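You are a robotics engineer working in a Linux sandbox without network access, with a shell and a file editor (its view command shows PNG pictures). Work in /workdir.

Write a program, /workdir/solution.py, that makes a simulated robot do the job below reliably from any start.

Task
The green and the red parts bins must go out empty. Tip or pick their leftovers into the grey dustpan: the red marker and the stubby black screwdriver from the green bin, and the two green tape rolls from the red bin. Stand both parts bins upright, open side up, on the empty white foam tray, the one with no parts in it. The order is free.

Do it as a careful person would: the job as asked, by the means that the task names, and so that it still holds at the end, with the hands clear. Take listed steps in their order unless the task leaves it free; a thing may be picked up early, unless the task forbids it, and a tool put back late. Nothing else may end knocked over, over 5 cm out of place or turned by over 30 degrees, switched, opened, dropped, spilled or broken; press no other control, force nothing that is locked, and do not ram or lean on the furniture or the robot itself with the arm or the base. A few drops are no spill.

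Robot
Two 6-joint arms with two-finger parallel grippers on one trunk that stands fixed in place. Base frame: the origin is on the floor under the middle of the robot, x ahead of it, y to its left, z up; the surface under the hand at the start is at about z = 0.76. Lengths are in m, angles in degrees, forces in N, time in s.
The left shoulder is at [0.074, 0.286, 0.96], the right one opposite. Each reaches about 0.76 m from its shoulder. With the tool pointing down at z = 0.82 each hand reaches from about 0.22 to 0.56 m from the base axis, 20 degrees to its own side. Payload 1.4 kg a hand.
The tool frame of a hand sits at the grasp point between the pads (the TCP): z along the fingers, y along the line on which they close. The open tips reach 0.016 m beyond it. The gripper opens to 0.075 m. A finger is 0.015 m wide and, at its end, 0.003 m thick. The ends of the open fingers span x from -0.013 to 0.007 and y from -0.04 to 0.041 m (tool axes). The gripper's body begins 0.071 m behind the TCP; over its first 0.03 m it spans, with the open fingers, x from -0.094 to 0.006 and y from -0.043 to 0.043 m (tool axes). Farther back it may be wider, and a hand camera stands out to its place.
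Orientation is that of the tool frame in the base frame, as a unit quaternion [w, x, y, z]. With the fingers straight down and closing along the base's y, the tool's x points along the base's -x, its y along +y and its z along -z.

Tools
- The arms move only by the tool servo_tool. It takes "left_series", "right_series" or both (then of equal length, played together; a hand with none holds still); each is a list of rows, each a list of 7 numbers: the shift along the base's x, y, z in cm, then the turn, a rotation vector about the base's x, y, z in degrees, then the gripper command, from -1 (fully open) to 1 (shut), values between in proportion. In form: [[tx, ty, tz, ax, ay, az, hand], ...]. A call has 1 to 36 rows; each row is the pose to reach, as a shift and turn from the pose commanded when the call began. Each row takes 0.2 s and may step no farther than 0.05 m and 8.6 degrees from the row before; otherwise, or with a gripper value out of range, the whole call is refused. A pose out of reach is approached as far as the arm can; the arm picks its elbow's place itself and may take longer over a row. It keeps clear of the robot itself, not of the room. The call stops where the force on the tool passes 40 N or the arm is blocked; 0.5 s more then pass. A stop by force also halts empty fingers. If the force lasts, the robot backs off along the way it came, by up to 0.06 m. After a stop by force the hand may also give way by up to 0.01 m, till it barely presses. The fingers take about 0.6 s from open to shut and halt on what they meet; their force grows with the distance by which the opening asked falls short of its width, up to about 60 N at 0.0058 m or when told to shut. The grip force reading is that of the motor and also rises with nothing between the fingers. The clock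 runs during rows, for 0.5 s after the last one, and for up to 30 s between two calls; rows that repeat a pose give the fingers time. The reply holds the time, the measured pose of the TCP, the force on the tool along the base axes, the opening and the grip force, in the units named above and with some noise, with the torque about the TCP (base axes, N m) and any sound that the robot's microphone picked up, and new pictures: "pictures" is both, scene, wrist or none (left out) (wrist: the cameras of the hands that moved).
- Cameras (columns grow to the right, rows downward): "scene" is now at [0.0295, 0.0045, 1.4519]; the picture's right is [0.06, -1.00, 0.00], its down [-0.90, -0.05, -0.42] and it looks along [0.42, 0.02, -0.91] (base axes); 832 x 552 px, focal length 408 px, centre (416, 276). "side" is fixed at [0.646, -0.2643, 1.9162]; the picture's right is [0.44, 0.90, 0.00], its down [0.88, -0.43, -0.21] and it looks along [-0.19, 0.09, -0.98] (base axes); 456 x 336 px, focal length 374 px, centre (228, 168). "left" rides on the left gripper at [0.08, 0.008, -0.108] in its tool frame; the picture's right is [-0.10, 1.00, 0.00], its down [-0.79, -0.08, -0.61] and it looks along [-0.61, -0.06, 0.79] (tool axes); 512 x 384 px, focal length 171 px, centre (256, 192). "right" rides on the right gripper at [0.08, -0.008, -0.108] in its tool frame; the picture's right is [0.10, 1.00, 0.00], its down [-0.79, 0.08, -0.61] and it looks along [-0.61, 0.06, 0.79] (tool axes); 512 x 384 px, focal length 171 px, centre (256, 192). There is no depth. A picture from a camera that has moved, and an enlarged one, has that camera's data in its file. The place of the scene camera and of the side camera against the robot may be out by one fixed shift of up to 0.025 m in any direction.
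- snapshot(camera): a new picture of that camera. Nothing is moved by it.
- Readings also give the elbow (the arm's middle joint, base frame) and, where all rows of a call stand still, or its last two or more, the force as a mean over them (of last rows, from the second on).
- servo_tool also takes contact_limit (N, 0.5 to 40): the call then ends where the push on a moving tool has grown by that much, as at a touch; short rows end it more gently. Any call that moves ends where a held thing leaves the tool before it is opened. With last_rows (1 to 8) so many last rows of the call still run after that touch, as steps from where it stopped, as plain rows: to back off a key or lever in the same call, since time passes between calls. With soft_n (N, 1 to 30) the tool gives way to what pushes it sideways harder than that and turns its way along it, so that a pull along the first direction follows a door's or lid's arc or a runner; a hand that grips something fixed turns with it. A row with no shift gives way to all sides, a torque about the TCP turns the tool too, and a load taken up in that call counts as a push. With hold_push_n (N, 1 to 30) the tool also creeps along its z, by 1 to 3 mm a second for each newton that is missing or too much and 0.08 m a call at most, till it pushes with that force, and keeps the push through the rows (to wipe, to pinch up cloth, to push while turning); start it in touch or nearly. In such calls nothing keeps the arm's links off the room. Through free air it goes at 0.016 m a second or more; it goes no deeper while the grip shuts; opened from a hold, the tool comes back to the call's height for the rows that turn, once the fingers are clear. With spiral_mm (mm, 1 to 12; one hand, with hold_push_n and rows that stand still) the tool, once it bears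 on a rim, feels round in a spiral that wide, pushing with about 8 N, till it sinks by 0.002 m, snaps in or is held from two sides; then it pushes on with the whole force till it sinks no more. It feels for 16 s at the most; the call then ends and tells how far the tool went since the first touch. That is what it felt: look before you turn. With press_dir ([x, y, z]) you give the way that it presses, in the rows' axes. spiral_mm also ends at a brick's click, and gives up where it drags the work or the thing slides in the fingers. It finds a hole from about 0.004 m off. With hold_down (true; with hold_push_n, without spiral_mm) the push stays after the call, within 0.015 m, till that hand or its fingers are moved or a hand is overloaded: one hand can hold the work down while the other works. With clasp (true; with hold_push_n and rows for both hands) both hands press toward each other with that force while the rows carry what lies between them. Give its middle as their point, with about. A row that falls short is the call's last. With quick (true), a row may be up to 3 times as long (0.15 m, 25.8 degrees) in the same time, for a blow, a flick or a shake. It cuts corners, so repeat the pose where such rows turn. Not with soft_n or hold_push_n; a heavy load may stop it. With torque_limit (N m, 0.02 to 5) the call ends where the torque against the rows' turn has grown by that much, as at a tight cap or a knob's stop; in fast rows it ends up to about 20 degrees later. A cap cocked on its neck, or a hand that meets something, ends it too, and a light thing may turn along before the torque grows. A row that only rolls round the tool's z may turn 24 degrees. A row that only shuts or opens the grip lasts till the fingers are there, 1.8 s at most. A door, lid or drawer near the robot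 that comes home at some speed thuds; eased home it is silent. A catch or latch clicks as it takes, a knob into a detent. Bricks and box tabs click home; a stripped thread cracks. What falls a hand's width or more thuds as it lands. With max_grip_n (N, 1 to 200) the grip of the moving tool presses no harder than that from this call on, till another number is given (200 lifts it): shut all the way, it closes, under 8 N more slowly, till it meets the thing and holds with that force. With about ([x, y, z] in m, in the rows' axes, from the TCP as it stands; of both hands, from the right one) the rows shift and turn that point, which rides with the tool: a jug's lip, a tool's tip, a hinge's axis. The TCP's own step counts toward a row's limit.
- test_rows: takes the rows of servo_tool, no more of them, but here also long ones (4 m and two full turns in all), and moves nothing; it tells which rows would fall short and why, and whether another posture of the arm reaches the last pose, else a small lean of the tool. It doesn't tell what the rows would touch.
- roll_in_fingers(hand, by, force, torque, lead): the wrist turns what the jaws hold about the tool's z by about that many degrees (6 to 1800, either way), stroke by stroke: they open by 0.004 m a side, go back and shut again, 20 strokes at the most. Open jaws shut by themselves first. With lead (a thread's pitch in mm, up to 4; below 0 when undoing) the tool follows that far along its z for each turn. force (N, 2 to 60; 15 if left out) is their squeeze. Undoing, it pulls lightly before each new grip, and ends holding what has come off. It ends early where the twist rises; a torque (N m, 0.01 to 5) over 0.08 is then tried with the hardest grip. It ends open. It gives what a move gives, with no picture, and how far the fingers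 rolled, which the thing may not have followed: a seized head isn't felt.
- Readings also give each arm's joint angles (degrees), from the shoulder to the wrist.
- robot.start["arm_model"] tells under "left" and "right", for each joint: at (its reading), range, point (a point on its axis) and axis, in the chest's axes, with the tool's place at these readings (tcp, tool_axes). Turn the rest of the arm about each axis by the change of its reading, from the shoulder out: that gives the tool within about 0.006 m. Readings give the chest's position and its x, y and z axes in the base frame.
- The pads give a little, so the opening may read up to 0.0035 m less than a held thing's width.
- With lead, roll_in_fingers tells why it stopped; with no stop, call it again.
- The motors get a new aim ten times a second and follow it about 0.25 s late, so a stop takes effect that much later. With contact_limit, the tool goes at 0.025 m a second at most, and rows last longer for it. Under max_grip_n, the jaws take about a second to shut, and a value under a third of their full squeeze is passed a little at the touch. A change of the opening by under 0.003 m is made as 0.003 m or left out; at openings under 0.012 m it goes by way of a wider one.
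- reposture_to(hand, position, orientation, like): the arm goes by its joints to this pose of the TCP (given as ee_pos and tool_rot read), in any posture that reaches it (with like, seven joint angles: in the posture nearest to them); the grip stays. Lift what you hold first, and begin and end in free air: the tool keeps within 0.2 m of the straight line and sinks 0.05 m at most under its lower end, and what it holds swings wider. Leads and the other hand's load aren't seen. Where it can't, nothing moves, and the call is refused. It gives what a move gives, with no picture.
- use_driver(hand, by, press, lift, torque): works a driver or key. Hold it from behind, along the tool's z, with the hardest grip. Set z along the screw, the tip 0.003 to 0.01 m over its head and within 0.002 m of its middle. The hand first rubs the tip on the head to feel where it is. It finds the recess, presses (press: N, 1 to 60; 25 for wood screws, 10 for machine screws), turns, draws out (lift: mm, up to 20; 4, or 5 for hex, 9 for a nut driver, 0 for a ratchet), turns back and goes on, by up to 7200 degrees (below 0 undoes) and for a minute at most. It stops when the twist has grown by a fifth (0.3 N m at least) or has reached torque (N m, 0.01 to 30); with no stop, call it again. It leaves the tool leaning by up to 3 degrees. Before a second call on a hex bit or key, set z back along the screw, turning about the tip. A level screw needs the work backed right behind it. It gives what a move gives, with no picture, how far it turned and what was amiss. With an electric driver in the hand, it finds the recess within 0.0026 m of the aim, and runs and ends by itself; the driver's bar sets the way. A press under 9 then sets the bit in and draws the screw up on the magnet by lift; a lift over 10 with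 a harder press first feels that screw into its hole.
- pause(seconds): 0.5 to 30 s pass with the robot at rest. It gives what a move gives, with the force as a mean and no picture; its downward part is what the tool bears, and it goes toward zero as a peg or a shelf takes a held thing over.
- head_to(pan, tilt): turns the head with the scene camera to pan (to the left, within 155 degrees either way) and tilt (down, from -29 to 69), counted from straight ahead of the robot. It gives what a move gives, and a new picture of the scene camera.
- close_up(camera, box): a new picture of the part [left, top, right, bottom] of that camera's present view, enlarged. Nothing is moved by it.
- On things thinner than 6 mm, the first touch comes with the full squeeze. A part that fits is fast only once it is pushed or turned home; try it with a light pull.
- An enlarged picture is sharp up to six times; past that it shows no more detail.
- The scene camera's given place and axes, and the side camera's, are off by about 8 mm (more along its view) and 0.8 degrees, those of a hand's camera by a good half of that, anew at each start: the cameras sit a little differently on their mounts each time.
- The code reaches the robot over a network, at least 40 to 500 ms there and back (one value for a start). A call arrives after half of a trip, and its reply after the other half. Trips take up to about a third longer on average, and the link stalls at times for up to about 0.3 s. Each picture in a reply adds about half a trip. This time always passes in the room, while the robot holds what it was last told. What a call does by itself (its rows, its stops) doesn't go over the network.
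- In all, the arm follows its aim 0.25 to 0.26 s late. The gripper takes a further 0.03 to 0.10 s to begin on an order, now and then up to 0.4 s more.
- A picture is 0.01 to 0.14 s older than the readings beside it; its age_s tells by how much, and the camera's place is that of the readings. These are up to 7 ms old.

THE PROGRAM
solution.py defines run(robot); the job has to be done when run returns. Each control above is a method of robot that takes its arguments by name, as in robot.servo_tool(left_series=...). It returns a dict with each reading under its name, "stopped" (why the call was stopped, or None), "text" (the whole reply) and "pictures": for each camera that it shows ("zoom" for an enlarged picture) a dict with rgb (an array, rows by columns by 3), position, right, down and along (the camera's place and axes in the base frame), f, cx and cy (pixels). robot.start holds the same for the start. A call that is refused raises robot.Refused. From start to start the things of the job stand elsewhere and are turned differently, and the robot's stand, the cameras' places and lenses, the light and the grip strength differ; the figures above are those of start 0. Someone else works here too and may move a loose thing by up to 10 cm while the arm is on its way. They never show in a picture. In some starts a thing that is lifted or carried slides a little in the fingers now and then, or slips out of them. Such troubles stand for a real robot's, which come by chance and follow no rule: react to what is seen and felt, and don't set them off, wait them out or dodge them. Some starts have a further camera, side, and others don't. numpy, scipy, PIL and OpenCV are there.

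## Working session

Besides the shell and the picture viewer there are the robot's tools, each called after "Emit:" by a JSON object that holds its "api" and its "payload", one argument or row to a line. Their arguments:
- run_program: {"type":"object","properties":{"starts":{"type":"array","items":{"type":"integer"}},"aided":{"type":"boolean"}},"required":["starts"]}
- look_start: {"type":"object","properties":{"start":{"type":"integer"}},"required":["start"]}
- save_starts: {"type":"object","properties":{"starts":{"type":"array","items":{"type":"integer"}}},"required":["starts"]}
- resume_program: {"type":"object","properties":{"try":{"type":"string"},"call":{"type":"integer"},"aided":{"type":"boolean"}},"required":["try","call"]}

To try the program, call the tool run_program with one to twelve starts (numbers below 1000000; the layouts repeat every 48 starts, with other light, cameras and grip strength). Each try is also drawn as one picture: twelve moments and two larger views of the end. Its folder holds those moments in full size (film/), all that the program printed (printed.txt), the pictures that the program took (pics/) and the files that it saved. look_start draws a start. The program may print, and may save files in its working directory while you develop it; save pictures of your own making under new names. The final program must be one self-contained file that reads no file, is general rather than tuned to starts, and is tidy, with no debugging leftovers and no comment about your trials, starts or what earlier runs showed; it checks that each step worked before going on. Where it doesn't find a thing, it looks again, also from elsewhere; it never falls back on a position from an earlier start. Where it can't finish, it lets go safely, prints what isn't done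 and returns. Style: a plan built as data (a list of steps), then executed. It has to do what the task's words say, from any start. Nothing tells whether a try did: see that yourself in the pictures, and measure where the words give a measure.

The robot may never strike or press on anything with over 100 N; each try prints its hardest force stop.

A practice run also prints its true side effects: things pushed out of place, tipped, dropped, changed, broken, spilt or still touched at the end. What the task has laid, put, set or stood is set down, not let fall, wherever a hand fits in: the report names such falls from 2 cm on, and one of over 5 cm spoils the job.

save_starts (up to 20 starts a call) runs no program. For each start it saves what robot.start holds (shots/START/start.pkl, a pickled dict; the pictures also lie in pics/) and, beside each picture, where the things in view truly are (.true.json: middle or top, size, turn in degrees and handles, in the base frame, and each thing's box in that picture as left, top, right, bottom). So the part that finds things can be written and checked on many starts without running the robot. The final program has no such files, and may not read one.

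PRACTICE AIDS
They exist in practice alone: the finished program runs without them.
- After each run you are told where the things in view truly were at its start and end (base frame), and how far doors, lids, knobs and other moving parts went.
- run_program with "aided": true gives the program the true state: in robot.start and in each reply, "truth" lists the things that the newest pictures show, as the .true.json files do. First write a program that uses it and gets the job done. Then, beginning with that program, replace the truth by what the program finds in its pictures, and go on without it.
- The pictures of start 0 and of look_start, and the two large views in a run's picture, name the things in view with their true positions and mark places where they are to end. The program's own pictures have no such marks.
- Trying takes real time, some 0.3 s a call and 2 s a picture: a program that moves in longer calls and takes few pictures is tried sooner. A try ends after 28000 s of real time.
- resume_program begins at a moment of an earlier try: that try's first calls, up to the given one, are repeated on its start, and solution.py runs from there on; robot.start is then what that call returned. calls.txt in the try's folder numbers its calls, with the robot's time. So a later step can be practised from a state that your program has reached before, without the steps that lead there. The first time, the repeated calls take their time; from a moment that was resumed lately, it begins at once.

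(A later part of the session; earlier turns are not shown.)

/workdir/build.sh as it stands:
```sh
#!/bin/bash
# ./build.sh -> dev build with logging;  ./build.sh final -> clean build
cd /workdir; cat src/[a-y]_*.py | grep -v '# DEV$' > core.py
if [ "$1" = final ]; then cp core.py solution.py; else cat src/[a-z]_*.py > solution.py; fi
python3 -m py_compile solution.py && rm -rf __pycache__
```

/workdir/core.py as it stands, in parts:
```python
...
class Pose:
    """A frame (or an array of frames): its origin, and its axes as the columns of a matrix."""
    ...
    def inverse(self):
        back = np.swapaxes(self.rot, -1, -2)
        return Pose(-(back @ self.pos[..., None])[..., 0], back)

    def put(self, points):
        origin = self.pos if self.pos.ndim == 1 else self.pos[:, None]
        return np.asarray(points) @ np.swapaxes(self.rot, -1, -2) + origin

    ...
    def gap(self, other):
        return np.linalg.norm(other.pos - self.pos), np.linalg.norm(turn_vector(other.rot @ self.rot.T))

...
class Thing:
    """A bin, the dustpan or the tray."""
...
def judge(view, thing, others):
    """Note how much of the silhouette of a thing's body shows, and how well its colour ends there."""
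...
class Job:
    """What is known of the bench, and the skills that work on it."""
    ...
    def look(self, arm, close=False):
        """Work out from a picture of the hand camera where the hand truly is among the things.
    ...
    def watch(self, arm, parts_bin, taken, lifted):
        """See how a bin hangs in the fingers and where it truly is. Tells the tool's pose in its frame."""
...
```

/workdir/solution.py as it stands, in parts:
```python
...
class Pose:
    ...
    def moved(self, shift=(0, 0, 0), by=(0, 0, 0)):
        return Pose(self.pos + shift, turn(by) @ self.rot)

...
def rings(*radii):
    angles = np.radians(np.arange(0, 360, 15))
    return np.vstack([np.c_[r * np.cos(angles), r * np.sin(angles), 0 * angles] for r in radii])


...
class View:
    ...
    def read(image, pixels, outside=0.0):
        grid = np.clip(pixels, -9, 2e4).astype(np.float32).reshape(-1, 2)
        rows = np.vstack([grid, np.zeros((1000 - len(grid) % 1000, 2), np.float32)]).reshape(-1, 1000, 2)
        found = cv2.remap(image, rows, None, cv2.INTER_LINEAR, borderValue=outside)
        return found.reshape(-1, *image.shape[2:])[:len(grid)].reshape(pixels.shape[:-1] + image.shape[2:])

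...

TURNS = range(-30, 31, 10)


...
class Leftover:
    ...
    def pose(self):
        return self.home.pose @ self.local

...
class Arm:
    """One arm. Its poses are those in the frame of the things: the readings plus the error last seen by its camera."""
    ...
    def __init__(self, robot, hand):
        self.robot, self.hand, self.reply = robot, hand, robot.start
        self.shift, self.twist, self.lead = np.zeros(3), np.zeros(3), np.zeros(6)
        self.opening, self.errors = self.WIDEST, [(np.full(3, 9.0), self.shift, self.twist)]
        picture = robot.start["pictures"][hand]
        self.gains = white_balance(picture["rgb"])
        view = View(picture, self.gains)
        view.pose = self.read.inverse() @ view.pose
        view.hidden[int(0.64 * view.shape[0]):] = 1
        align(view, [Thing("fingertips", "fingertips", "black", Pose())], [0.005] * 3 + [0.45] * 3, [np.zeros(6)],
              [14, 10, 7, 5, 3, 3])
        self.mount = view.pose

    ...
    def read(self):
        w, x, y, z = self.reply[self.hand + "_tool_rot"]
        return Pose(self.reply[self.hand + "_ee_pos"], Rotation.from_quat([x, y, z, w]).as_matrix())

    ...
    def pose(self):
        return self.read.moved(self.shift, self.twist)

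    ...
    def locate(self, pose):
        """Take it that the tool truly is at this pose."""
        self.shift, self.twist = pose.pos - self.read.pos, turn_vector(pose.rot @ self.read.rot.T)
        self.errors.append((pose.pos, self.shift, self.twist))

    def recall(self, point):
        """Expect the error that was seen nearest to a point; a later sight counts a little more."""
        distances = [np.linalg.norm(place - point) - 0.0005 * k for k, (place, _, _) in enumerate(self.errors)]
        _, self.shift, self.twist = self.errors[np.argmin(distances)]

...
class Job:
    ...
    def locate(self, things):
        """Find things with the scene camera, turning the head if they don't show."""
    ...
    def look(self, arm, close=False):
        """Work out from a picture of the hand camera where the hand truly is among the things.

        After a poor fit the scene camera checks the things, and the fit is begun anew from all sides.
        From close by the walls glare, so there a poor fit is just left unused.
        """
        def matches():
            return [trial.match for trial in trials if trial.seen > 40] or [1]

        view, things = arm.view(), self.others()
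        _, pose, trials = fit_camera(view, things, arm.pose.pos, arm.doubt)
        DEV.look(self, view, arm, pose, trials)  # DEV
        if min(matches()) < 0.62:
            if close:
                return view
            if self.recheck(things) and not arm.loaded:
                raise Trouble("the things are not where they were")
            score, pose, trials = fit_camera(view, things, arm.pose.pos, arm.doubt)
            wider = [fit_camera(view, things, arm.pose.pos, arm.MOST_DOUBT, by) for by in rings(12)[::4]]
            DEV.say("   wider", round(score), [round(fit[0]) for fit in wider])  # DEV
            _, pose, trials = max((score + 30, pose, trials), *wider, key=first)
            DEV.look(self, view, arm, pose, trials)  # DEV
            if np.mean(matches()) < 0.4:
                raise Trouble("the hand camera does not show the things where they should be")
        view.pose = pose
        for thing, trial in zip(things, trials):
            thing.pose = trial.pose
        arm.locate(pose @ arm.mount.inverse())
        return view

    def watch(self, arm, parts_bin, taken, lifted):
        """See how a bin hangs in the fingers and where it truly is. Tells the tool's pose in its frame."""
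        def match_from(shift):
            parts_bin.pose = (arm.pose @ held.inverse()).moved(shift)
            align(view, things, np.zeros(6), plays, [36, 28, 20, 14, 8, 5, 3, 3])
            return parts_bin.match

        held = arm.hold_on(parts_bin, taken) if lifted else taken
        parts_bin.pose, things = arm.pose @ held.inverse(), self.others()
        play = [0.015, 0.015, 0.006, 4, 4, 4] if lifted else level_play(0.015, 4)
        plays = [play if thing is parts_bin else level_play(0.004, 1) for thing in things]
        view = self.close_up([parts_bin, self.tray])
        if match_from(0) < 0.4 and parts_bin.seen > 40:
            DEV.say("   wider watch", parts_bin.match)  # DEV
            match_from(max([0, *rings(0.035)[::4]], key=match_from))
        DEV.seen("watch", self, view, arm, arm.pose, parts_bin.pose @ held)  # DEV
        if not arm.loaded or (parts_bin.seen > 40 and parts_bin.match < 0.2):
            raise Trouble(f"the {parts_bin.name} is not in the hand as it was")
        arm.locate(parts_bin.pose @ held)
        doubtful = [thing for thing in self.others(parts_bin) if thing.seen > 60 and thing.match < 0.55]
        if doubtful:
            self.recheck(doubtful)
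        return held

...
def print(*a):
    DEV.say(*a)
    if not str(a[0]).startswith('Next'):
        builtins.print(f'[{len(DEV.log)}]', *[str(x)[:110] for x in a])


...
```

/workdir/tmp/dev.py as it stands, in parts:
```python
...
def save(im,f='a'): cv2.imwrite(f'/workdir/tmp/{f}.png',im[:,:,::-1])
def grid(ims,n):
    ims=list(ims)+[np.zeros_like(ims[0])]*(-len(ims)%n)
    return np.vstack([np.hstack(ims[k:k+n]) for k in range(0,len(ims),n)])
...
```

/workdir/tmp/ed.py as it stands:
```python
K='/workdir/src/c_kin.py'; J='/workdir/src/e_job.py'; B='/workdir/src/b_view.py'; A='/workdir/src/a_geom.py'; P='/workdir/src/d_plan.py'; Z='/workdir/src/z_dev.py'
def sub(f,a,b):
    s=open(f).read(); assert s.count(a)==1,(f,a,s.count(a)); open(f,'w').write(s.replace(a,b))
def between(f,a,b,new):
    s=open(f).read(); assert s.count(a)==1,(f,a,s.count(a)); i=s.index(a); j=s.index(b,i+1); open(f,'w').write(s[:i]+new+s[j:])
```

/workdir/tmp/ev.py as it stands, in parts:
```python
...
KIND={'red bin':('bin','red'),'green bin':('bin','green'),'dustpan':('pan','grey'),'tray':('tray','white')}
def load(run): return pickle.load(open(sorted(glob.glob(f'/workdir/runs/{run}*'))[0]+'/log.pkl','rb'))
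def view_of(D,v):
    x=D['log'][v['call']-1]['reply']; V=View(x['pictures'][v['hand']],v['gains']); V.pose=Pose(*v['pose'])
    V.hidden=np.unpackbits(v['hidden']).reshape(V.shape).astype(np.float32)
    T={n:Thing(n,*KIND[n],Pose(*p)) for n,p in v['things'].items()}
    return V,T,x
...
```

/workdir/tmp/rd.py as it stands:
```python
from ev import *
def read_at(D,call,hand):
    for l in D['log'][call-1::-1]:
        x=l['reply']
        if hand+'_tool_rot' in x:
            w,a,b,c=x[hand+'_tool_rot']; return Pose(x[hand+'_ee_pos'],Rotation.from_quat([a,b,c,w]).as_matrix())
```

Emit:
{"api": "run_program", "payload": {
  "starts": [192,194,196,198,200,202,204,206,208,210,212,214]
}}

```text
start 192: the program ran to its end; ended at 505 s after 236 calls; force stops 0; side effects: none; picture: runs/031_start192/film.png
truly, at the start (base frame, m): stubby screwdriver middle [0.43, -0.153, 0.78], turned 90.0 degrees; dustpan middle [0.382, 0.262, 0.792], turned 0.0 degrees; marker pen middle [0.345, -0.153, 0.773], turned -180.0 degrees; insulating tape middle [0.35, 0.017, 0.773], turned -88.0 degrees; insulating tape middle [0.45, 0.021, 0.773], turned -88.0 degrees; green parts bin middle [0.365, -0.153, 0.822], turned 90.0 degrees; side base tray top [0.46, -0.47, 0.78], turned -90.0 degrees; red reject bin middle [0.4, 0.019, 0.822], turned -88.0 degrees; side base tray middle [0.46, -0.47, 0.774], turned -90.0 degrees; power supply plug middle [0.68, 0.402, 0.805], turned -90.0 degrees
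truly, at the end (base frame, m): stubby screwdriver middle [0.424, 0.23, 0.78], turned 1.0 degrees; dustpan middle [0.383, 0.262, 0.792], turned 0.0 degrees; marker pen middle [0.428, 0.185, 0.773], turned -180.0 degrees; insulating tape middle [0.462, 0.338, 0.774], turned -179.0 degrees; insulating tape middle [0.403, 0.296, 0.773], turned -91.0 degrees; green parts bin middle [0.456, -0.388, 0.842], turned 90.0 degrees; side base tray top [0.46, -0.47, 0.779], turned -90.0 degrees; red reject bin middle [0.427, -0.562, 0.842], turned -89.0 degrees; side base tray middle [0.46, -0.47, 0.774], turned -90.0 degrees; tester's power switch middle [0.63, 0.55, 0.81], turned to -12.0 degrees (shut -12.0, open 12.0); green test button middle [0.63, 0.59, 0.812], slid to -0.0 (shut 0.0, open 0.003); power supply plug middle [0.68, 0.402, 0.805], turned -90.0 degrees; speaker tester middle [0.65, 0.61, 0.79], turned -90.0 degrees
truly, parts that move: green test button slides from 0 (shut) to 3 (open) mm: -0 at the start, -0 to -0 on the way, -0 at the end; tester's power switch turns from -12 (shut) to 12 (open) degrees: -12 at the start, -12 to -12 on the way, -12 at the end; bench scale tare button slides from 0 (shut) to 2 (open) mm: -0 at the start, -0 to -0 on the way, -0 at the end; screwdriver trigger turns from 0 (shut) to 5 (open) degrees: -0 at the start, -0 to -0 on the way, -0 at the end; screwdriver bit turns from 0 (shut) to 360 (open) degrees: -0 at the start, -0 to -0 on the way, -0 at the end
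[236] All done.
[236] END pics 61 cpu 35

start 194: the program ran to its end; ended at 526 s after 243 calls; force stops 0; side effects: none; picture: runs/031_start194/film.png
truly, at the start (base frame, m): stubby screwdriver middle [0.431, -0.112, 0.78], turned -84.0 degrees; dustpan middle [0.482, 0.312, 0.792], turned 0.0 degrees; marker pen middle [0.516, -0.103, 0.773], turned 6.0 degrees; insulating tape middle [0.46, 0.07, 0.773], turned -90.0 degrees; insulating tape middle [0.56, 0.07, 0.773], turned -90.0 degrees; green parts bin middle [0.496, -0.105, 0.822], turned -84.0 degrees; side base tray top [0.56, -0.42, 0.78], turned -90.0 degrees; red reject bin middle [0.51, 0.07, 0.822], turned -90.0 degrees; side base tray middle [0.56, -0.42, 0.774], turned -90.0 degrees
truly, at the end (base frame, m): stubby screwdriver middle [0.494, 0.322, 0.78], turned -93.0 degrees; dustpan middle [0.483, 0.312, 0.792], turned 0.0 degrees; marker pen middle [0.533, 0.231, 0.773], turned -15.0 degrees; insulating tape middle [0.551, 0.379, 0.773], turned 7.0 degrees; insulating tape middle [0.554, 0.303, 0.773], turned -169.0 degrees; green parts bin middle [0.559, -0.341, 0.842], turned -90.0 degrees; side base tray top [0.56, -0.42, 0.779], turned -90.0 degrees; red reject bin middle [0.527, -0.508, 0.842], turned -90.0 degrees; side base tray middle [0.56, -0.42, 0.774], turned -90.0 degrees
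truly, parts that move: tester's power switch turns from -12 (shut) to 12 (open) degrees: -12 at the start, -12 to -12 on the way, -12 at the end; green test button slides from 0 (shut) to 3 (open) mm: -0 at the start, -0 to -0 on the way, -0 at the end; bench scale tare button slides from 0 (shut) to 2 (open) mm: -0 at the start, -0 to -0 on the way, -0 at the end; screwdriver bit turns from 0 (shut) to 360 (open) degrees: -0 at the start, -0 to -0 on the way, -0 at the end; screwdriver trigger turns from 0 (shut) to 5 (open) degrees: -0 at the start, -0 to -0 on the way, -0 at the end
[243] All done.
[243] END pics 66 cpu 42

start 196: the program ran to its end; ended at 429 s after 201 calls; force stops 0; side effects: none; picture: runs/031_start196/film.png
truly, at the start (base frame, m): stubby screwdriver middle [0.395, -0.12, 0.78], turned -90.0 degrees; dustpan middle [0.432, 0.312, 0.792], turned 0.0 degrees; marker pen middle [0.48, -0.12, 0.773], turned 0.0 degrees; insulating tape middle [0.559, 0.077, 0.773], turned 91.0 degrees; insulating tape middle [0.459, 0.076, 0.773], turned 91.0 degrees; green parts bin middle [0.46, -0.12, 0.822], turned -90.0 degrees; side base tray top [0.51, -0.42, 0.78], turned -90.0 degrees; red reject bin middle [0.509, 0.077, 0.822], turned 91.0 degrees; side base tray middle [0.51, -0.42, 0.774], turned -90.0 degrees
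truly, at the end (base frame, m): stubby screwdriver middle [0.488, 0.279, 0.78], turned -15.0 degrees; dustpan middle [0.432, 0.312, 0.792], turned 0.0 degrees; marker pen middle [0.485, 0.235, 0.772], turned -14.0 degrees; insulating tape middle [0.509, 0.387, 0.774], turned -180.0 degrees; insulating tape middle [0.447, 0.347, 0.773], turned 90.0 degrees; green parts bin middle [0.507, -0.329, 0.842], turned -90.0 degrees; side base tray top [0.51, -0.42, 0.779], turned -90.0 degrees; red reject bin middle [0.472, -0.499, 0.842], turned 91.0 degrees; side base tray middle [0.51, -0.42, 0.774], turned -90.0 degrees; tester's power switch middle [0.68, 0.6, 0.81], turned to -12.0 degrees (shut -12.0, open 12.0); green test button middle [0.68, 0.64, 0.812], slid to -0.0 (shut 0.0, open 0.003)
truly, parts that move: tester's power switch turns from -12 (shut) to 12 (open) degrees: -12 at the start, -12 to -12 on the way, -12 at the end; green test button slides from 0 (shut) to 3 (open) mm: -0 at the start, -0 to -0 on the way, -0 at the end; bench scale tare button slides from 0 (shut) to 2 (open) mm: -0 at the start, -0 to -0 on the way, -0 at the end; screwdriver trigger turns from 0 (shut) to 5 (open) degrees: -0 at the start, -0 to -0 on the way, -0 at the end; screwdriver bit turns from 0 (shut) to 360 (open) degrees: -0 at the start, -0 to -0 on the way, -0 at the end
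[201] All done.
[201] END pics 58 cpu 31

start 198: the program ran to its end; ended at 492 s after 227 calls; force stops 0; side effects: none; picture: runs/031_start198/film.png
truly, at the start (base frame, m): stubby screwdriver middle [0.445, -0.07, 0.78], turned -90.0 degrees; dustpan middle [0.483, 0.362, 0.792], turned 0.0 degrees; marker pen middle [0.53, -0.07, 0.773], turned 0.0 degrees; insulating tape middle [0.467, 0.103, 0.773], turned -81.0 degrees; insulating tape middle [0.565, 0.118, 0.773], turned -81.0 degrees; green parts bin middle [0.51, -0.07, 0.822], turned -90.0 degrees; side base tray top [0.56, -0.37, 0.78], turned -90.0 degrees; red reject bin middle [0.516, 0.111, 0.822], turned -81.0 degrees; side base tray middle [0.56, -0.37, 0.774], turned -90.0 degrees
truly, at the end (base frame, m): stubby screwdriver middle [0.532, 0.33, 0.795], turned -65.0 degrees; dustpan middle [0.483, 0.362, 0.792], turned 0.0 degrees; marker pen middle [0.538, 0.298, 0.773], turned 0.0 degrees; insulating tape middle [0.553, 0.432, 0.773], turned 1.0 degrees; insulating tape middle [0.506, 0.389, 0.773], turned -90.0 degrees; green parts bin middle [0.557, -0.279, 0.842], turned -90.0 degrees; side base tray top [0.56, -0.37, 0.779], turned -90.0 degrees; red reject bin middle [0.553, -0.453, 0.842], turned -91.0 degrees
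truly, parts that move: tester's power switch turns from -12 (shut) to 12 (open) degrees: -12 at the start, -12 to -12 on the way, -12 at the end; green test button slides from 0 (shut) to 3 (open) mm: -0 at the start, -0 to -0 on the way, -0 at the end; bench scale tare button slides from 0 (shut) to 2 (open) mm: -0 at the start, -0 to -0 on the way, -0 at the end; screwdriver bit turns from 0 (shut) to 360 (open) degrees: -0 at the start, -0 to -0 on the way, -0 at the end; screwdriver trigger turns from 0 (shut) to 5 (open) degrees: -0 at the start, -0 to -0 on the way, -0 at the end
[227] All done.
[227] END pics 61 cpu 33

start 200: the program ran to its end; ended at 454 s after 227 calls; force stops 0; side effects: none; picture: runs/031_start200/film.png
truly, at the start (base frame, m): stubby screwdriver middle [0.445, -0.17, 0.78], turned -90.0 degrees; dustpan middle [0.482, 0.262, 0.792], turned 0.0 degrees; marker pen middle [0.53, -0.17, 0.773], turned 0.0 degrees; insulating tape middle [0.514, 0.032, 0.773], turned -91.0 degrees; insulating tape middle [0.614, 0.03, 0.773], turned -91.0 degrees; green parts bin middle [0.51, -0.17, 0.822], turned -90.0 degrees; side base tray top [0.56, -0.47, 0.78], turned -90.0 degrees; red reject bin middle [0.564, 0.031, 0.822], turned -91.0 degrees; side base tray middle [0.56, -0.47, 0.774], turned -90.0 degrees
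truly, at the end (base frame, m): stubby screwdriver middle [0.553, 0.227, 0.78], turned -32.0 degrees; dustpan middle [0.482, 0.262, 0.792], turned 0.0 degrees; marker pen middle [0.535, 0.187, 0.773], turned -14.0 degrees; insulating tape middle [0.56, 0.334, 0.774], turned 1.0 degrees; insulating tape middle [0.504, 0.298, 0.773], turned -89.0 degrees; green parts bin middle [0.561, -0.387, 0.842], turned -91.0 degrees; side base tray top [0.56, -0.47, 0.779], turned -90.0 degrees; red reject bin middle [0.525, -0.553, 0.842], turned -90.0 degrees; side base tray middle [0.56, -0.47, 0.774], turned -90.0 degrees
truly, parts that move: tester's power switch turns from -12 (shut) to 12 (open) degrees: -12 at the start, -12 to -12 on the way, -12 at the end; green test button slides from 0 (shut) to 3 (open) mm: -0 at the start, -0 to -0 on the way, -0 at the end; bench scale tare button slides from 0 (shut) to 2 (open) mm: -0 at the start, -0 to -0 on the way, -0 at the end; screwdriver trigger turns from 0 (shut) to 5 (open) degrees: -0 at the start, -0 to -0 on the way, -0 at the end; screwdriver bit turns from 0 (shut) to 360 (open) degrees: -0 at the start, -0 to -0 on the way, -0 at the end
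[227] All done.
[227] END pics 59 cpu 32

start 202: the program ran to its end; ended at 485 s after 235 calls; force stops 0; side effects: none; picture: runs/031_start202/film.png
truly, at the start (base frame, m): stubby screwdriver middle [0.483, -0.157, 0.78], turned -90.0 degrees; dustpan middle [0.482, 0.262, 0.792], turned 0.0 degrees; marker pen middle [0.568, -0.157, 0.773], turned 0.0 degrees; insulating tape middle [0.46, 0.02, 0.773], turned -90.0 degrees; insulating tape middle [0.56, 0.02, 0.773], turned -90.0 degrees; green parts bin middle [0.548, -0.157, 0.822], turned -90.0 degrees; side base tray top [0.56, -0.47, 0.78], turned -90.0 degrees; red reject bin middle [0.51, 0.02, 0.822], turned -90.0 degrees
truly, at the end (base frame, m): stubby screwdriver middle [0.55, 0.221, 0.78], turned -33.0 degrees; dustpan middle [0.483, 0.262, 0.792], turned 0.0 degrees; marker pen middle [0.539, 0.181, 0.773], turned -15.0 degrees; insulating tape middle [0.556, 0.338, 0.774], turned -179.0 degrees; insulating tape middle [0.515, 0.293, 0.773], turned -91.0 degrees; green parts bin middle [0.565, -0.382, 0.842], turned -90.0 degrees; side base tray top [0.56, -0.47, 0.779], turned -90.0 degrees; red reject bin middle [0.525, -0.552, 0.842], turned -90.0 degrees; side base tray middle [0.56, -0.47, 0.774], turned -90.0 degrees
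truly, parts that move: tester's power switch turns from -12 (shut) to 12 (open) degrees: -12 at the start, -12 to -12 on the way, -12 at the end; green test button slides from 0 (shut) to 3 (open) mm: -0 at the start, -0 to -0 on the way, -0 at the end; bench scale tare button slides from 0 (shut) to 2 (open) mm: -0 at the start, -0 to -0 on the way, -0 at the end; screwdriver trigger turns from 0 (shut) to 5 (open) degrees: -0 at the start, -0 to -0 on the way, -0 at the end; screwdriver bit turns from 0 (shut) to 360 (open) degrees: -0 at the start, -0 to -0 on the way, -0 at the end
[235] All done.
[235] END pics 59 cpu 33

start 204: the program ran to its end; ended at 430 s after 215 calls; force stops 0; side effects: none; picture: runs/031_start204/film.png
truly, at the start (base frame, m): stubby screwdriver middle [0.395, -0.12, 0.78], turned -90.0 degrees; dustpan middle [0.432, 0.312, 0.792], turned 0.0 degrees; marker pen middle [0.48, -0.12, 0.773], turned 0.0 degrees; insulating tape middle [0.379, 0.061, 0.773], turned -86.0 degrees; insulating tape middle [0.479, 0.067, 0.773], turned -86.0 degrees; green parts bin middle [0.46, -0.12, 0.822], turned -90.0 degrees; side base tray top [0.51, -0.42, 0.78], turned -90.0 degrees; red reject bin middle [0.429, 0.064, 0.822], turned -86.0 degrees; side base tray middle [0.51, -0.42, 0.774], turned -90.0 degrees
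truly, at the end (base frame, m): stubby screwdriver middle [0.491, 0.275, 0.78], turned -13.0 degrees; dustpan middle [0.433, 0.312, 0.792], turned 0.0 degrees; marker pen middle [0.486, 0.231, 0.772], turned -14.0 degrees; insulating tape middle [0.511, 0.388, 0.774], turned 179.0 degrees; insulating tape middle [0.455, 0.343, 0.773], turned -90.0 degrees; green parts bin middle [0.481, -0.337, 0.842], turned -91.0 degrees; side base tray top [0.51, -0.42, 0.779], turned -90.0 degrees; red reject bin middle [0.504, -0.508, 0.842], turned -90.0 degrees; side base tray middle [0.51, -0.42, 0.774], turned -90.0 degrees; tester's power switch middle [0.68, 0.6, 0.81], turned to -12.0 degrees (shut -12.0, open 12.0); green test button middle [0.68, 0.64, 0.812], slid to -0.0 (shut 0.0, open 0.003)
truly, parts that move: tester's power switch turns from -12 (shut) to 12 (open) degrees: -12 at the start, -12 to -12 on the way, -12 at the end; green test button slides from 0 (shut) to 3 (open) mm: -0 at the start, -0 to -0 on the way, -0 at the end; screwdriver trigger turns from 0 (shut) to 5 (open) degrees: -0 at the start, -0 to -0 on the way, -0 at the end; screwdriver bit turns from 0 (shut) to 360 (open) degrees: -0 at the start, -0 to -0 on the way, -0 at the end
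[215] All done.
[215] END pics 60 cpu 34

start 206: the program ran to its end; ended at 417 s after 188 calls; force stops 0; side effects: none; picture: runs/031_start206/film.png
truly, at the start (base frame, m): stubby screwdriver middle [0.475, -0.126, 0.78], turned 79.0 degrees; dustpan middle [0.382, 0.312, 0.792], turned 0.0 degrees; marker pen middle [0.391, -0.109, 0.773], turned 169.0 degrees; insulating tape middle [0.33, 0.085, 0.773], turned -91.0 degrees; insulating tape middle [0.43, 0.083, 0.773], turned -91.0 degrees; green parts bin middle [0.411, -0.113, 0.822], turned 79.0 degrees; side base tray top [0.46, -0.42, 0.78], turned -90.0 degrees; red reject bin middle [0.38, 0.084, 0.822], turned -91.0 degrees; side base tray middle [0.46, -0.42, 0.774], turned -90.0 degrees
truly, at the end (base frame, m): stubby screwdriver middle [0.422, 0.277, 0.78], turned -4.0 degrees; dustpan middle [0.383, 0.312, 0.792], turned 0.0 degrees; marker pen middle [0.428, 0.235, 0.773], turned -179.0 degrees; insulating tape middle [0.462, 0.386, 0.774], turned 180.0 degrees; insulating tape middle [0.408, 0.348, 0.773], turned -85.0 degrees; green parts bin middle [0.458, -0.334, 0.842], turned 90.0 degrees; side base tray top [0.46, -0.42, 0.779], turned -90.0 degrees; red reject bin middle [0.424, -0.508, 0.842], turned -90.0 degrees; side base tray middle [0.46, -0.42, 0.774], turned -90.0 degrees; tester's power switch middle [0.63, 0.6, 0.81], turned to -12.0 degrees (shut -12.0, open 12.0); green test button middle [0.63, 0.64, 0.812], slid to -0.0 (shut 0.0, open 0.003); power supply plug middle [0.68, 0.452, 0.805], turned -90.0 degrees; speaker tester middle [0.65, 0.66, 0.79], turned -90.0 degrees
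truly, parts that move: tester's power switch turns from -12 (shut) to 12 (open) degrees: -12 at the start, -12 to -12 on the way, -12 at the end; green test button slides from 0 (shut) to 3 (open) mm: -0 at the start, -0 to -0 on the way, -0 at the end; screwdriver bit turns from 0 (shut) to 360 (open) degrees: -0 at the start, -0 to -0 on the way, -0 at the end; screwdriver trigger turns from 0 (shut) to 5 (open) degrees: -0 at the start, -0 to -0 on the way, -0 at the end
[188] All done.
[188] END pics 55 cpu 29

start 208: the program ran to its end; ended at 391 s after 192 calls; force stops 0; side effects: none; picture: runs/031_start208/film.png
truly, at the start (base frame, m): stubby screwdriver middle [0.418, -0.115, 0.78], turned -91.0 degrees; dustpan middle [0.432, 0.312, 0.792], turned 0.0 degrees; marker pen middle [0.503, -0.118, 0.773], turned -1.0 degrees; insulating tape middle [0.41, 0.07, 0.773], turned -90.0 degrees; insulating tape middle [0.51, 0.07, 0.773], turned -90.0 degrees; green parts bin middle [0.483, -0.117, 0.822], turned -91.0 degrees; side base tray top [0.51, -0.42, 0.78], turned -90.0 degrees; red reject bin middle [0.46, 0.07, 0.822], turned -90.0 degrees; side base tray middle [0.51, -0.42, 0.774], turned -90.0 degrees
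truly, at the end (base frame, m): stubby screwdriver middle [0.487, 0.282, 0.78], turned -2.0 degrees; dustpan middle [0.433, 0.312, 0.792], turned 0.0 degrees; marker pen middle [0.482, 0.232, 0.772], turned -14.0 degrees; insulating tape middle [0.511, 0.386, 0.774], turned -179.0 degrees; insulating tape middle [0.454, 0.348, 0.773], turned -90.0 degrees; green parts bin middle [0.509, -0.333, 0.842], turned -90.0 degrees; side base tray top [0.51, -0.42, 0.779], turned -90.0 degrees; red reject bin middle [0.475, -0.504, 0.842], turned -89.0 degrees; side base tray middle [0.51, -0.42, 0.774], turned -90.0 degrees; tester's power switch middle [0.68, 0.6, 0.81], turned to -12.0 degrees (shut -12.0, open 12.0); green test button middle [0.68, 0.64, 0.812], slid to -0.0 (shut 0.0, open 0.003)
truly, parts that move: tester's power switch turns from -12 (shut) to 12 (open) degrees: -12 at the start, -12 to -12 on the way, -12 at the end; green test button slides from 0 (shut) to 3 (open) mm: -0 at the start, -0 to -0 on the way, -0 at the end; bench scale tare button slides from 0 (shut) to 2 (open) mm: -0 at the start, -0 to -0 on the way, -0 at the end; screwdriver trigger turns from 0 (shut) to 5 (open) degrees: -0 at the start, -0 to -0 on the way, -0 at the end; screwdriver bit turns from 0 (shut) to 360 (open) degrees: -0 at the start, -0 to -0 on the way, -0 at the end
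[192] All done.
[192] END pics 53 cpu 27

start 210: the program ran to its end; ended at 434 s after 215 calls; force stops 0; side effects: none; picture: runs/031_start210/film.png
truly, at the start (base frame, m): stubby screwdriver middle [0.445, -0.07, 0.78], turned -90.0 degrees; dustpan middle [0.482, 0.363, 0.792], turned 0.0 degrees; marker pen middle [0.53, -0.07, 0.773], turned 0.0 degrees; insulating tape middle [0.524, 0.125, 0.773], turned -101.0 degrees; insulating tape middle [0.622, 0.105, 0.773], turned -101.0 degrees; green parts bin middle [0.51, -0.07, 0.822], turned -90.0 degrees; side base tray top [0.56, -0.37, 0.78], turned -90.0 degrees; red reject bin middle [0.573, 0.115, 0.822], turned -101.0 degrees
truly, at the end (base frame, m): stubby screwdriver middle [0.549, 0.328, 0.78], turned 8.0 degrees; dustpan middle [0.482, 0.363, 0.792], turned 0.0 degrees; marker pen middle [0.533, 0.279, 0.772], turned -15.0 degrees; insulating tape middle [0.559, 0.424, 0.774], turned -14.0 degrees; insulating tape middle [0.499, 0.387, 0.773], turned -90.0 degrees; green parts bin middle [0.542, -0.285, 0.842], turned -90.0 degrees; side base tray top [0.56, -0.37, 0.779], turned -90.0 degrees; red reject bin middle [0.557, -0.46, 0.842], turned -90.0 degrees; side base tray middle [0.56, -0.37, 0.774], turned -90.0 degrees
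truly, parts that move: tester's power switch turns from -12 (shut) to 12 (open) degrees: -12 at the start, -12 to -12 on the way, -12 at the end; green test button slides from 0 (shut) to 3 (open) mm: -0 at the start, -0 to -0 on the way, -0 at the end; bench scale tare button slides from 0 (shut) to 2 (open) mm: -0 at the start, -0 to -0 on the way, -0 at the end; screwdriver bit turns from 0 (shut) to 360 (open) degrees: -0 at the start, -0 to -0 on the way, -0 at the end; screwdriver trigger turns from 0 (shut) to 5 (open) degrees: -0 at the start, -0 to -0 on the way, -0 at the end
[215] All done.
[215] END pics 60 cpu 32

start 212: the program ran to its end; ended at 452 s after 188 calls; force stops 0; side effects: none; picture: runs/031_start212/film.png
truly, at the start (base frame, m): stubby screwdriver middle [0.378, -0.112, 0.78], turned -88.0 degrees; dustpan middle [0.432, 0.312, 0.792], turned 0.0 degrees; marker pen middle [0.463, -0.109, 0.773], turned 2.0 degrees; insulating tape middle [0.53, 0.074, 0.773], turned 93.0 degrees; insulating tape middle [0.43, 0.07, 0.773], turned 93.0 degrees; green parts bin middle [0.443, -0.11, 0.822], turned -88.0 degrees; side base tray top [0.51, -0.42, 0.78], turned -90.0 degrees; red reject bin middle [0.48, 0.072, 0.822], turned 93.0 degrees; side base tray middle [0.51, -0.42, 0.774], turned -90.0 degrees
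truly, at the end (base frame, m): stubby screwdriver middle [0.475, 0.289, 0.78], turned 5.0 degrees; dustpan middle [0.432, 0.312, 0.792], turned 0.0 degrees; marker pen middle [0.489, 0.248, 0.773], turned 0.0 degrees; insulating tape middle [0.507, 0.391, 0.774], turned -179.0 degrees; insulating tape middle [0.447, 0.354, 0.773], turned 89.0 degrees; green parts bin middle [0.49, -0.336, 0.842], turned -88.0 degrees; side base tray top [0.51, -0.42, 0.779], turned -90.0 degrees; red reject bin middle [0.501, -0.504, 0.842], turned 91.0 degrees; side base tray middle [0.51, -0.42, 0.774], turned -90.0 degrees; tester's power switch middle [0.68, 0.6, 0.81], turned to -12.0 degrees (shut -12.0, open 12.0); green test button middle [0.68, 0.64, 0.812], slid to -0.0 (shut 0.0, open 0.003)
truly, parts that move: tester's power switch turns from -12 (shut) to 12 (open) degrees: -12 at the start, -12 to -12 on the way, -12 at the end; green test button slides from 0 (shut) to 3 (open) mm: -0 at the start, -0 to -0 on the way, -0 at the end; bench scale tare button slides from 0 (shut) to 2 (open) mm: -0 at the start, -0 to -0 on the way, -0 at the end; screwdriver trigger turns from 0 (shut) to 5 (open) degrees: -0 at the start, -0 to -0 on the way, -0 at the end; screwdriver bit turns from 0 (shut) to 360 (open) degrees: -0 at the start, -0 to -0 on the way, -0 at the end
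[188] All done.
[188] END pics 53 cpu 28

start 214: the program ran to its end; ended at 484 s after 249 calls; force stops 0; side effects: none; picture: runs/031_start214/film.png
truly, at the start (base frame, m): stubby screwdriver middle [0.349, -0.153, 0.78], turned -92.0 degrees; dustpan middle [0.432, 0.262, 0.792], turned 0.0 degrees; marker pen middle [0.434, -0.157, 0.773], turned -2.0 degrees; insulating tape middle [0.454, 0.037, 0.773], turned -99.0 degrees; insulating tape middle [0.552, 0.021, 0.773], turned -99.0 degrees; green parts bin middle [0.414, -0.156, 0.822], turned -92.0 degrees; side base tray top [0.51, -0.47, 0.78], turned -90.0 degrees; red reject bin middle [0.503, 0.029, 0.822], turned -99.0 degrees; side base tray middle [0.51, -0.47, 0.774], turned -90.0 degrees
truly, at the end (base frame, m): stubby screwdriver middle [0.508, 0.221, 0.78], turned -28.0 degrees; dustpan middle [0.432, 0.262, 0.792], turned 0.0 degrees; marker pen middle [0.485, 0.185, 0.772], turned -14.0 degrees; insulating tape middle [0.507, 0.339, 0.774], turned -176.0 degrees; insulating tape middle [0.453, 0.291, 0.773], turned -91.0 degrees; green parts bin middle [0.51, -0.386, 0.842], turned -90.0 degrees; side base tray top [0.51, -0.47, 0.779], turned -90.0 degrees; red reject bin middle [0.479, -0.556, 0.842], turned -90.0 degrees; side base tray middle [0.51, -0.47, 0.774], turned -90.0 degrees; tester's power switch middle [0.68, 0.55, 0.81], turned to -12.0 degrees (shut -12.0, open 12.0); green test button middle [0.68, 0.59, 0.812], slid to -0.0 (shut 0.0, open 0.003)
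truly, parts that move: tester's power switch turns from -12 (shut) to 12 (open) degrees: -12 at the start, -12 to -12 on the way, -12 at the end; green test button slides from 0 (shut) to 3 (open) mm: -0 at the start, -0 to -0 on the way, -0 at the end; bench scale tare button slides from 0 (shut) to 2 (open) mm: -0 at the start, -0 to -0 on the way, -0 at the end; screwdriver trigger turns from 0 (shut) to 5 (open) degrees: -0 at the start, -0 to -0 on the way, -0 at the end; screwdriver bit turns from 0 (shut) to 360 (open) degrees: -0 at the start, -0 to -0 on the way, -0 at the end
[177] Trouble: the left arm stopped: stopped in row 7 (left hand): the held thing left the tool; the commanded pose is now th
[249] All done.
[249] END pics 66 cpu 39
```

```bash
cd /workdir; grep -n "Next\|pick\|drop\|dus/" runs/031_start198/dev.txt | cut -c1-220; sed -n '/drop screwdriver/,/survey/p' runs/031_start198/dev.txt | cut -c1-200; cd tmp; python3 - <<'EOF'
from ev import *
D=load('031_start198'); vs=[v for v in D['views'] if v['tag']=='note' and v['hand']=='zoom'][-4:]
ims=[cv2.resize(D['log'][v['call']-1]['reply']['pictures']['zoom']['rgb'],(640,424)) for v in vs]
save(grid(ims,2))
EOF
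```

```text
11:Next: a tape roll into the dustpan
14:   pick tape 0.9 0.075 0
22:   drop tape 1.8 [0.07  0.07  0.003] -90.00000000000001
28:  [27]   dus/ta 0.073,0.071,0 s0.93 | red/ta -0.049,-0.000,0 s0.97 | gre/ma -0.023,0.000,180 s0.98 | gre/sc 0.063,0.003,83 s0.82 |
29:Next: the other tape roll into the dustpan
32:   pick tape 1.0 0.075 0
40:   drop tape 3.5 [0.02  0.025 0.003] 180.0
46:  [52]   dus/ta 0.073,0.072,0 s0.93 | dus/ta 0.026,0.028,0 s0.87 | gre/ma -0.023,0.001,180 s0.98 | gre/sc 0.064,0.009,83 s0.78 |
47:Next: the red bin onto the tray
61:  [75]   dus/ta 0.073,0.071,0 s0.93 | dus/ta 0.026,0.027,0 s0.88 | gre/ma -0.023,0.000,180 s0.98 | gre/sc 0.064,0.006,83 s0.80 |
62:Next: the red bin onto the tray
81:  [105]   dus/ta 0.073,0.070,0 s0.93 | dus/ta 0.026,0.027,0 s0.87 | gre/ma -0.022,0.000,179 s0.98 | gre/sc 0.064,0.004,81 s0.81 |
82:Next: the marker into the dustpan
85:   pick marker 0.9 0.046 0
89:   pick marker 1.0 0.046 0
93:   pick marker 0.9 0.046 0
101:   drop marker 2.8 [ 0.06  -0.065  0.003] 0.0
107:  [137]   dus/ta 0.073,0.070,0 s0.93 | dus/ta 0.026,0.027,0 s0.87 | dus/ma 0.059,-0.060,-1 s0.79 | gre/sc 0.071,0.004,73 s0.73 |
108:Next: the screwdriver into the dustpan
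123:  [162]   dus/ta 0.073,0.070,0 s0.93 | dus/ta 0.026,0.026,0 s0.88 | dus/ma 0.059,-0.060,-1 s0.79 | gre/sc 0.066,0.006,82 s0.75 |
124:Next: the screwdriver into the dustpan
127:   pick screwdriver 1.1 0.05 0
131:   pick screwdriver 1.2 0.05 0
139:   drop screwdriver 45.8 [ 0.055 -0.04   0.003] -59.999999999999986
147:  [192]   dus/ta 0.073,0.070,0 s0.93 | dus/ta 0.025,0.026,0 s0.65 | dus/ma 0.059,-0.060,-1 s0.77 | dus/sc 0.059,-0.028,-74 s0.62 |
148:Next: the green bin onto the tray
168:  [227]   dus/ta 0.073,0.070,0 s0.93 | dus/ta 0.025,0.027,0 s0.66 | dus/ma 0.059,-0.059,-1 s0.74 | dus/sc 0.055,-0.029,-66 s0.60 |
   drop screwdriver 45.8 [ 0.055 -0.04   0.003] -59.999999999999986
  [179] look gre 0.73/57 dus 0.80/95 d [ -1.8 -11.7  -3.3] [-0.7 -0.5  0.4]
  [181] look gre 0.98/48 dus 0.86/94 d [ 0.2 -0.2  2.3] [-0.1  0.6 -0.1]
   settle [ 0.0009 -0.0009 -0.0003] 0.3
   lower None [0.0033 0.0012 0.0145] [7.5, 1.2, 6.1]
   lower None [ 0.0036 -0.0003  0.0132] [1.6, 1.1, 11.4]
   eased [0.0035 0.0012 0.016 ] [9.0, 1.7, 1.0]
  [191] survey tra 0.99/85 red 0.72/83 gre 0.93/79 dus 0.99/107 | tra 0.559,-0.365,-0 red 0.552,-0.446,176 gre 0.476,0.044,-157 dus 0.477,0.361,0 edge 0.370
```

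```bash
cd /workdir/tmp; cat > e5.py <<'EOF'
from ed import *
sub(J,'''        def matches():
            return [trial.match for trial in trials if trial.seen > 40] or [1]

''','')
sub(J,'min(matches()) <','min(matches(trials)) <')
sub(J,'np.mean(matches()) <','np.mean(matches(trials)) <')
sub(J,'for by in rings(12)[::4]]','for by in 12 * SIX_WAYS]')
sub(J,'max([0, *rings(0.035)[::4]], key=match_from)','max([0, *0.035 * SIX_WAYS], key=match_from)')
sub(B,'''TURNS = range(-30, 31, 10)
''','''def matches(things):
    """How well each thing that shows matched its picture."""
    return [thing.match for thing in things if thing.seen > 40] or [1]


TURNS, SIX_WAYS = range(-30, 31, 10), rings(1)[::4]
''')
sub(K,'''        self.opening, self.errors = self.WIDEST, [(np.full(3, 9.0), self.shift, self.twist)]
''','''        self.opening, self.errors = self.WIDEST, [(np.full(3, np.inf), self.shift, self.twist)]
''')
sub(K,'''        """Take it that the tool truly is at this pose."""''','''        """Take it that the tool truly is at this pose, and keep in mind how far the readings were off there."""''')
EOF
python3 e5.py; cd ..; ./build.sh final; awk 'length>120' solution.py; grep -n "DEV\|open(\|pickle\|truth\|import" solution.py; python3 -m pyflakes solution.py 2>&1 | head; wc -l solution.py; grep -n "#" solution.py | cut -c1-150; python3 - <<'EOF'
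import ast,re
s=open('/workdir/solution.py').read(); t=ast.parse(s)
names=[n.name for n in ast.walk(t) if isinstance(n,(ast.FunctionDef,ast.ClassDef))]+[x.id for n in t.body if isinstance(n,ast.Assign) for g in n.targets for x in ast.walk(g) if isinstance(x,ast.Name)]
print('unused:',[n for n in names if len(re.findall(r'\b'+n+r'\b',s))<2 and not n.startswith('__')])
import pickle,sys; sys.path.insert(0,'/workdir'); sys.dont_write_bytecode=True
import solution as S, numpy as np, warnings; warnings.simplefilter('error')
class R: start=pickle.load(open('/workdir/shots/0/start.pkl','rb'))
a=S.Arm(R,'left'); print(a.doubt); a.recall(np.zeros(3)); print(a.shift); a.locate(a.pose.moved([.01,0,0])); print(a.doubt); a.recall(np.ones(3)); print(a.shift, np.round([*0.035*S.SIX_WAYS],3))
EOF
```

```text
6:from collections import namedtuple
7:from operator import itemgetter
9:import cv2
10:import numpy as np
11:from scipy.spatial.transform import Rotation
python3.13: No module named pyflakes
1607 solution.py
19:# ---------------------------------------------------------------- geometry
120:# ---------------------------------------------------------------- the shapes of the things
151:# Cuts through a finger: place along the tool's z, far end along its x, thickness.
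171:# What stands up from each thing, as boxes (x, y and z limits), and its inner floor (x and y limits, height).
189:# The leftovers. Each has its number, its body as boxes, the height of its middle and that at which it is seen, a mark
190:# (a point and its colour) and its looks: colour, points that have it, groups of points that don't, and a weight.
219:# ---------------------------------------------------------------- pictures
508:# The least score of a leftover that is seen, and the score of one that is known to be there though it hardly shows.
591:# ---------------------------------------------------------------- the arms
837:# ---------------------------------------------------------------- planning
907:# The ways to pinch each leftover: where along it and how far aside, its width there, the height of the fingertips
908:# and a cost; then the shifts, turns, leans and openings to choose from. The second way takes a roll by its wall.
1113:# ---------------------------------------------------------------- the job
1143:    # ---- seeing
1335:    # ---- moving
1513:    # ---- the steps
1570:# ---------------------------------------------------------------- the plan
1575:# Each step has its check, its skill and its bin. For a leftover it also has the kind, how many of that kind are in
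1576:# the dustpan afterwards, and the places wished for in the dustpan's frame, the best one first.
unused: []
[0.017 0.017 0.017 3.1   3.1   3.1  ]
[0. 0. 0.]
[0.003 0.003 0.003 1.    1.    1.   ]
[0.01 0.   0.  ] [[ 0.035  0.     0.   ]
 [ 0.018  0.03   0.   ]
 [-0.017  0.03   0.   ]
 [-0.035  0.     0.   ]
 [-0.018 -0.03   0.   ]
 [ 0.018 -0.03   0.   ]]Exception ignored in: <_io.FileIO name='/workdir/shots/0/start.pkl' mode='rb' closefd=True>
Traceback (most recent call last):
  File "<stdin>", line 7, in R
ResourceWarning: unclosed file <_io.BufferedReader name='/workdir/shots/0/start.pkl'>
```

Emit:
{"api": "run_program", "payload": {
  "starts": [193,175]
}}

```text
start 193: the program ran to its end; ended at 499 s after 234 calls; force stops 0; side effects: none; picture: runs/032_start193/film.png
truly, at the start (base frame, m): stubby screwdriver middle [0.543, -0.1, 0.78], turned 91.0 degrees; dustpan middle [0.482, 0.312, 0.792], turned 0.0 degrees; marker pen middle [0.458, -0.102, 0.773], turned -179.0 degrees; insulating tape middle [0.46, 0.07, 0.773], turned -90.0 degrees; insulating tape middle [0.56, 0.07, 0.773], turned -90.0 degrees; green parts bin middle [0.478, -0.101, 0.822], turned 91.0 degrees; side base tray top [0.56, -0.42, 0.78], turned -90.0 degrees; red reject bin middle [0.51, 0.07, 0.822], turned -90.0 degrees; side base tray middle [0.56, -0.42, 0.774], turned -90.0 degrees
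truly, at the end (base frame, m): stubby screwdriver middle [0.555, 0.296, 0.78], turned 43.0 degrees; dustpan middle [0.482, 0.312, 0.792], turned 0.0 degrees; marker pen middle [0.532, 0.24, 0.773], turned 166.0 degrees; insulating tape middle [0.558, 0.38, 0.774], turned 4.0 degrees; insulating tape middle [0.501, 0.344, 0.773], turned -89.0 degrees; green parts bin middle [0.564, -0.326, 0.842], turned 90.0 degrees; side base tray top [0.56, -0.42, 0.779], turned -90.0 degrees; red reject bin middle [0.54, -0.51, 0.842], turned -90.0 degrees; side base tray middle [0.56, -0.42, 0.774], turned -90.0 degrees
truly, parts that move: tester's power switch turns from -12 (shut) to 12 (open) degrees: -12 at the start, -12 to -12 on the way, -12 at the end; green test button slides from 0 (shut) to 3 (open) mm: -0 at the start, -0 to -0 on the way, -0 at the end; bench scale tare button slides from 0 (shut) to 2 (open) mm: -0 at the start, -0 to -0 on the way, -0 at the end; screwdriver bit turns from 0 (shut) to 360 (open) degrees: -0 at the start, -0 to -0 on the way, -0 at the end; screwdriver trigger turns from 0 (shut) to 5 (open) degrees: -0 at the start, -0 to -0 on the way, -0 at the end
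Next: a tape roll into the dustpan
Next: the other tape roll into the dustpan
Next: the red bin onto the tray
Next: the red bin onto the tray
Next: the marker into the dustpan
Next: the marker into the dustpan
Next: the screwdriver into the dustpan
Next: the green bin onto the tray
All done.

start 175: the program ran to its end; ended at 521 s after 233 calls; force stops 0; side effects: none; picture: runs/032_start175/film.png
truly, at the start (base frame, m): stubby screwdriver middle [0.484, -0.12, 0.78], turned -93.0 degrees; dustpan middle [0.482, 0.312, 0.792], turned 0.0 degrees; marker pen middle [0.569, -0.124, 0.773], turned -3.0 degrees; insulating tape middle [0.518, 0.067, 0.773], turned -89.0 degrees; insulating tape middle [0.618, 0.069, 0.773], turned -89.0 degrees; green parts bin middle [0.549, -0.123, 0.822], turned -93.0 degrees; side base tray top [0.56, -0.42, 0.78], turned -90.0 degrees; red reject bin middle [0.568, 0.068, 0.822], turned -89.0 degrees; side base tray middle [0.56, -0.42, 0.774], turned -90.0 degrees
truly, at the end (base frame, m): stubby screwdriver middle [0.551, 0.271, 0.78], turned -2.0 degrees; dustpan middle [0.483, 0.312, 0.792], turned 0.0 degrees; marker pen middle [0.536, 0.226, 0.772], turned 0.0 degrees; insulating tape middle [0.553, 0.391, 0.773], turned 13.0 degrees; insulating tape middle [0.504, 0.337, 0.773], turned -90.0 degrees; green parts bin middle [0.56, -0.335, 0.842], turned -90.0 degrees; side base tray top [0.56, -0.42, 0.779], turned -90.0 degrees; red reject bin middle [0.54, -0.508, 0.842], turned -90.0 degrees; side base tray middle [0.56, -0.42, 0.774], turned -90.0 degrees
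truly, parts that move: tester's power switch turns from -12 (shut) to 12 (open) degrees: -12 at the start, -12 to -12 on the way, -12 at the end; bench scale tare button slides from 0 (shut) to 2 (open) mm: -0 at the start, -0 to -0 on the way, -0 at the end; green test button slides from 0 (shut) to 3 (open) mm: -0 at the start, -0 to -0 on the way, -0 at the end; screwdriver trigger turns from 0 (shut) to 5 (open) degrees: -0 at the start, -0 to -0 on the way, -0 at the end; screwdriver bit turns from 0 (shut) to 360 (open) degrees: -0 at the start, -0 to -0 on the way, -0 at the end
Next: a tape roll into the dustpan
Next: the other tape roll into the dustpan
Next: the other tape roll into the dustpan
Next: the red bin onto the tray
Next: the marker into the dustpan
Next: the marker into the dustpan
Next: the screwdriver into the dustpan
Next: the green bin onto the tray
All done.
```

```bash
cd /workdir/tmp; cat > wt.py <<'EOF'
# offline: drive Job.watch's wide fallback with a logged picture and a deliberately wrong arm error
from rd import *
import core as C, types
D=load('030_start197'); vs=[v for v in D['views'] if v['tag']=='watch' and v['prior'][0][1]<-.3]
v=vs[1]; V,T,x=view_of(D,v); tool=Pose(*v['prior']); name=min(('red bin','green bin'),key=lambda n:np.linalg.norm(T[n].pose.put([0,0,.1])-tool.pos)); B0=T[name].pose; held=B0.inverse()@tool
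for err in ([0,0,0],[.05,.0,0],[-.03,.05,0],[0,-.06,0]):
    job=C.Job.__new__(C.Job); job.things={n:C.Thing(n,*KIND[n],C.Pose(t.pose.pos,t.pose.rot)) for n,t in T.items()}; job.tray=job.things['tray']; job.close_up=lambda t:V; job.recheck=lambda t:[]
    H=C.Pose(held.pos,held.rot); arm=types.SimpleNamespace(pose=C.Pose(tool.pos,tool.rot).moved(err),loaded=True,hold_on=lambda b,t:H,locate=lambda p:print(err,np.round(p.gap(tool),4),round(job.things[name].match,2)))
    job.watch(arm,job.things[name],H,True)
EOF
PYTHONDONTWRITEBYTECODE=1 PYTHONPATH=/workdir python3 wt.py
```

```text
Traceback (most recent call last):
  File "/workdir/tmp/wt.py", line 2, in <module>
    from rd import *
  File "/workdir/tmp/rd.py", line 1, in <module>
    from ev import *
  File "/workdir/tmp/ev.py", line 1, in <module>
    from dev import *
  File "/workdir/tmp/dev.py", line 2, in <module>
    from core import *
  File "/workdir/core.py", line 9, in <module>
    import cv2
ModuleNotFoundError: No module named 'cv2'
```

```bash
cd /workdir/tmp; cmp ../core.py ../solution.py && echo same; cat >> wt.py <<'EOF'
print('look')
D=load('027_start33'); v=[v for v in D['views'] if v['call']==96 and v['tag']=='look'][-1]; V,T,x=view_of(D,v); M=Pose(*v['mount']); tool=Pose(*v['prior']); V.pose=tool@M
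job=C.Job.__new__(C.Job); job.things=T; job.recheck=lambda t:[]
arm=types.SimpleNamespace(pose=tool,mount=M,loaded=False,view=lambda:V,doubt=C.Arm.MOST_DOUBT,MOST_DOUBT=C.Arm.MOST_DOUBT,locate=lambda p:print('located, moved by',np.round(p.gap(tool),4)))
job.look(arm)
for t in T.values(): judge(V,t,list(T.values())); print(t.name,round(t.match,2),t.seen)
EOF
python3 -B wt.py
```

```text
same
[0, 0, 0] [0.    0.048] 0.94
[0.05, 0.0, 0] [0.001 0.234] 0.95
[-0.03, 0.05, 0] [0.001 0.173] 0.93
[0, -0.06, 0] [0.001 0.219] 0.95
look
located, moved by [0.028 7.864]
tray 0.99 66
red bin 0.0 30
green bin 0.95 103
dustpan 0.94 85
```

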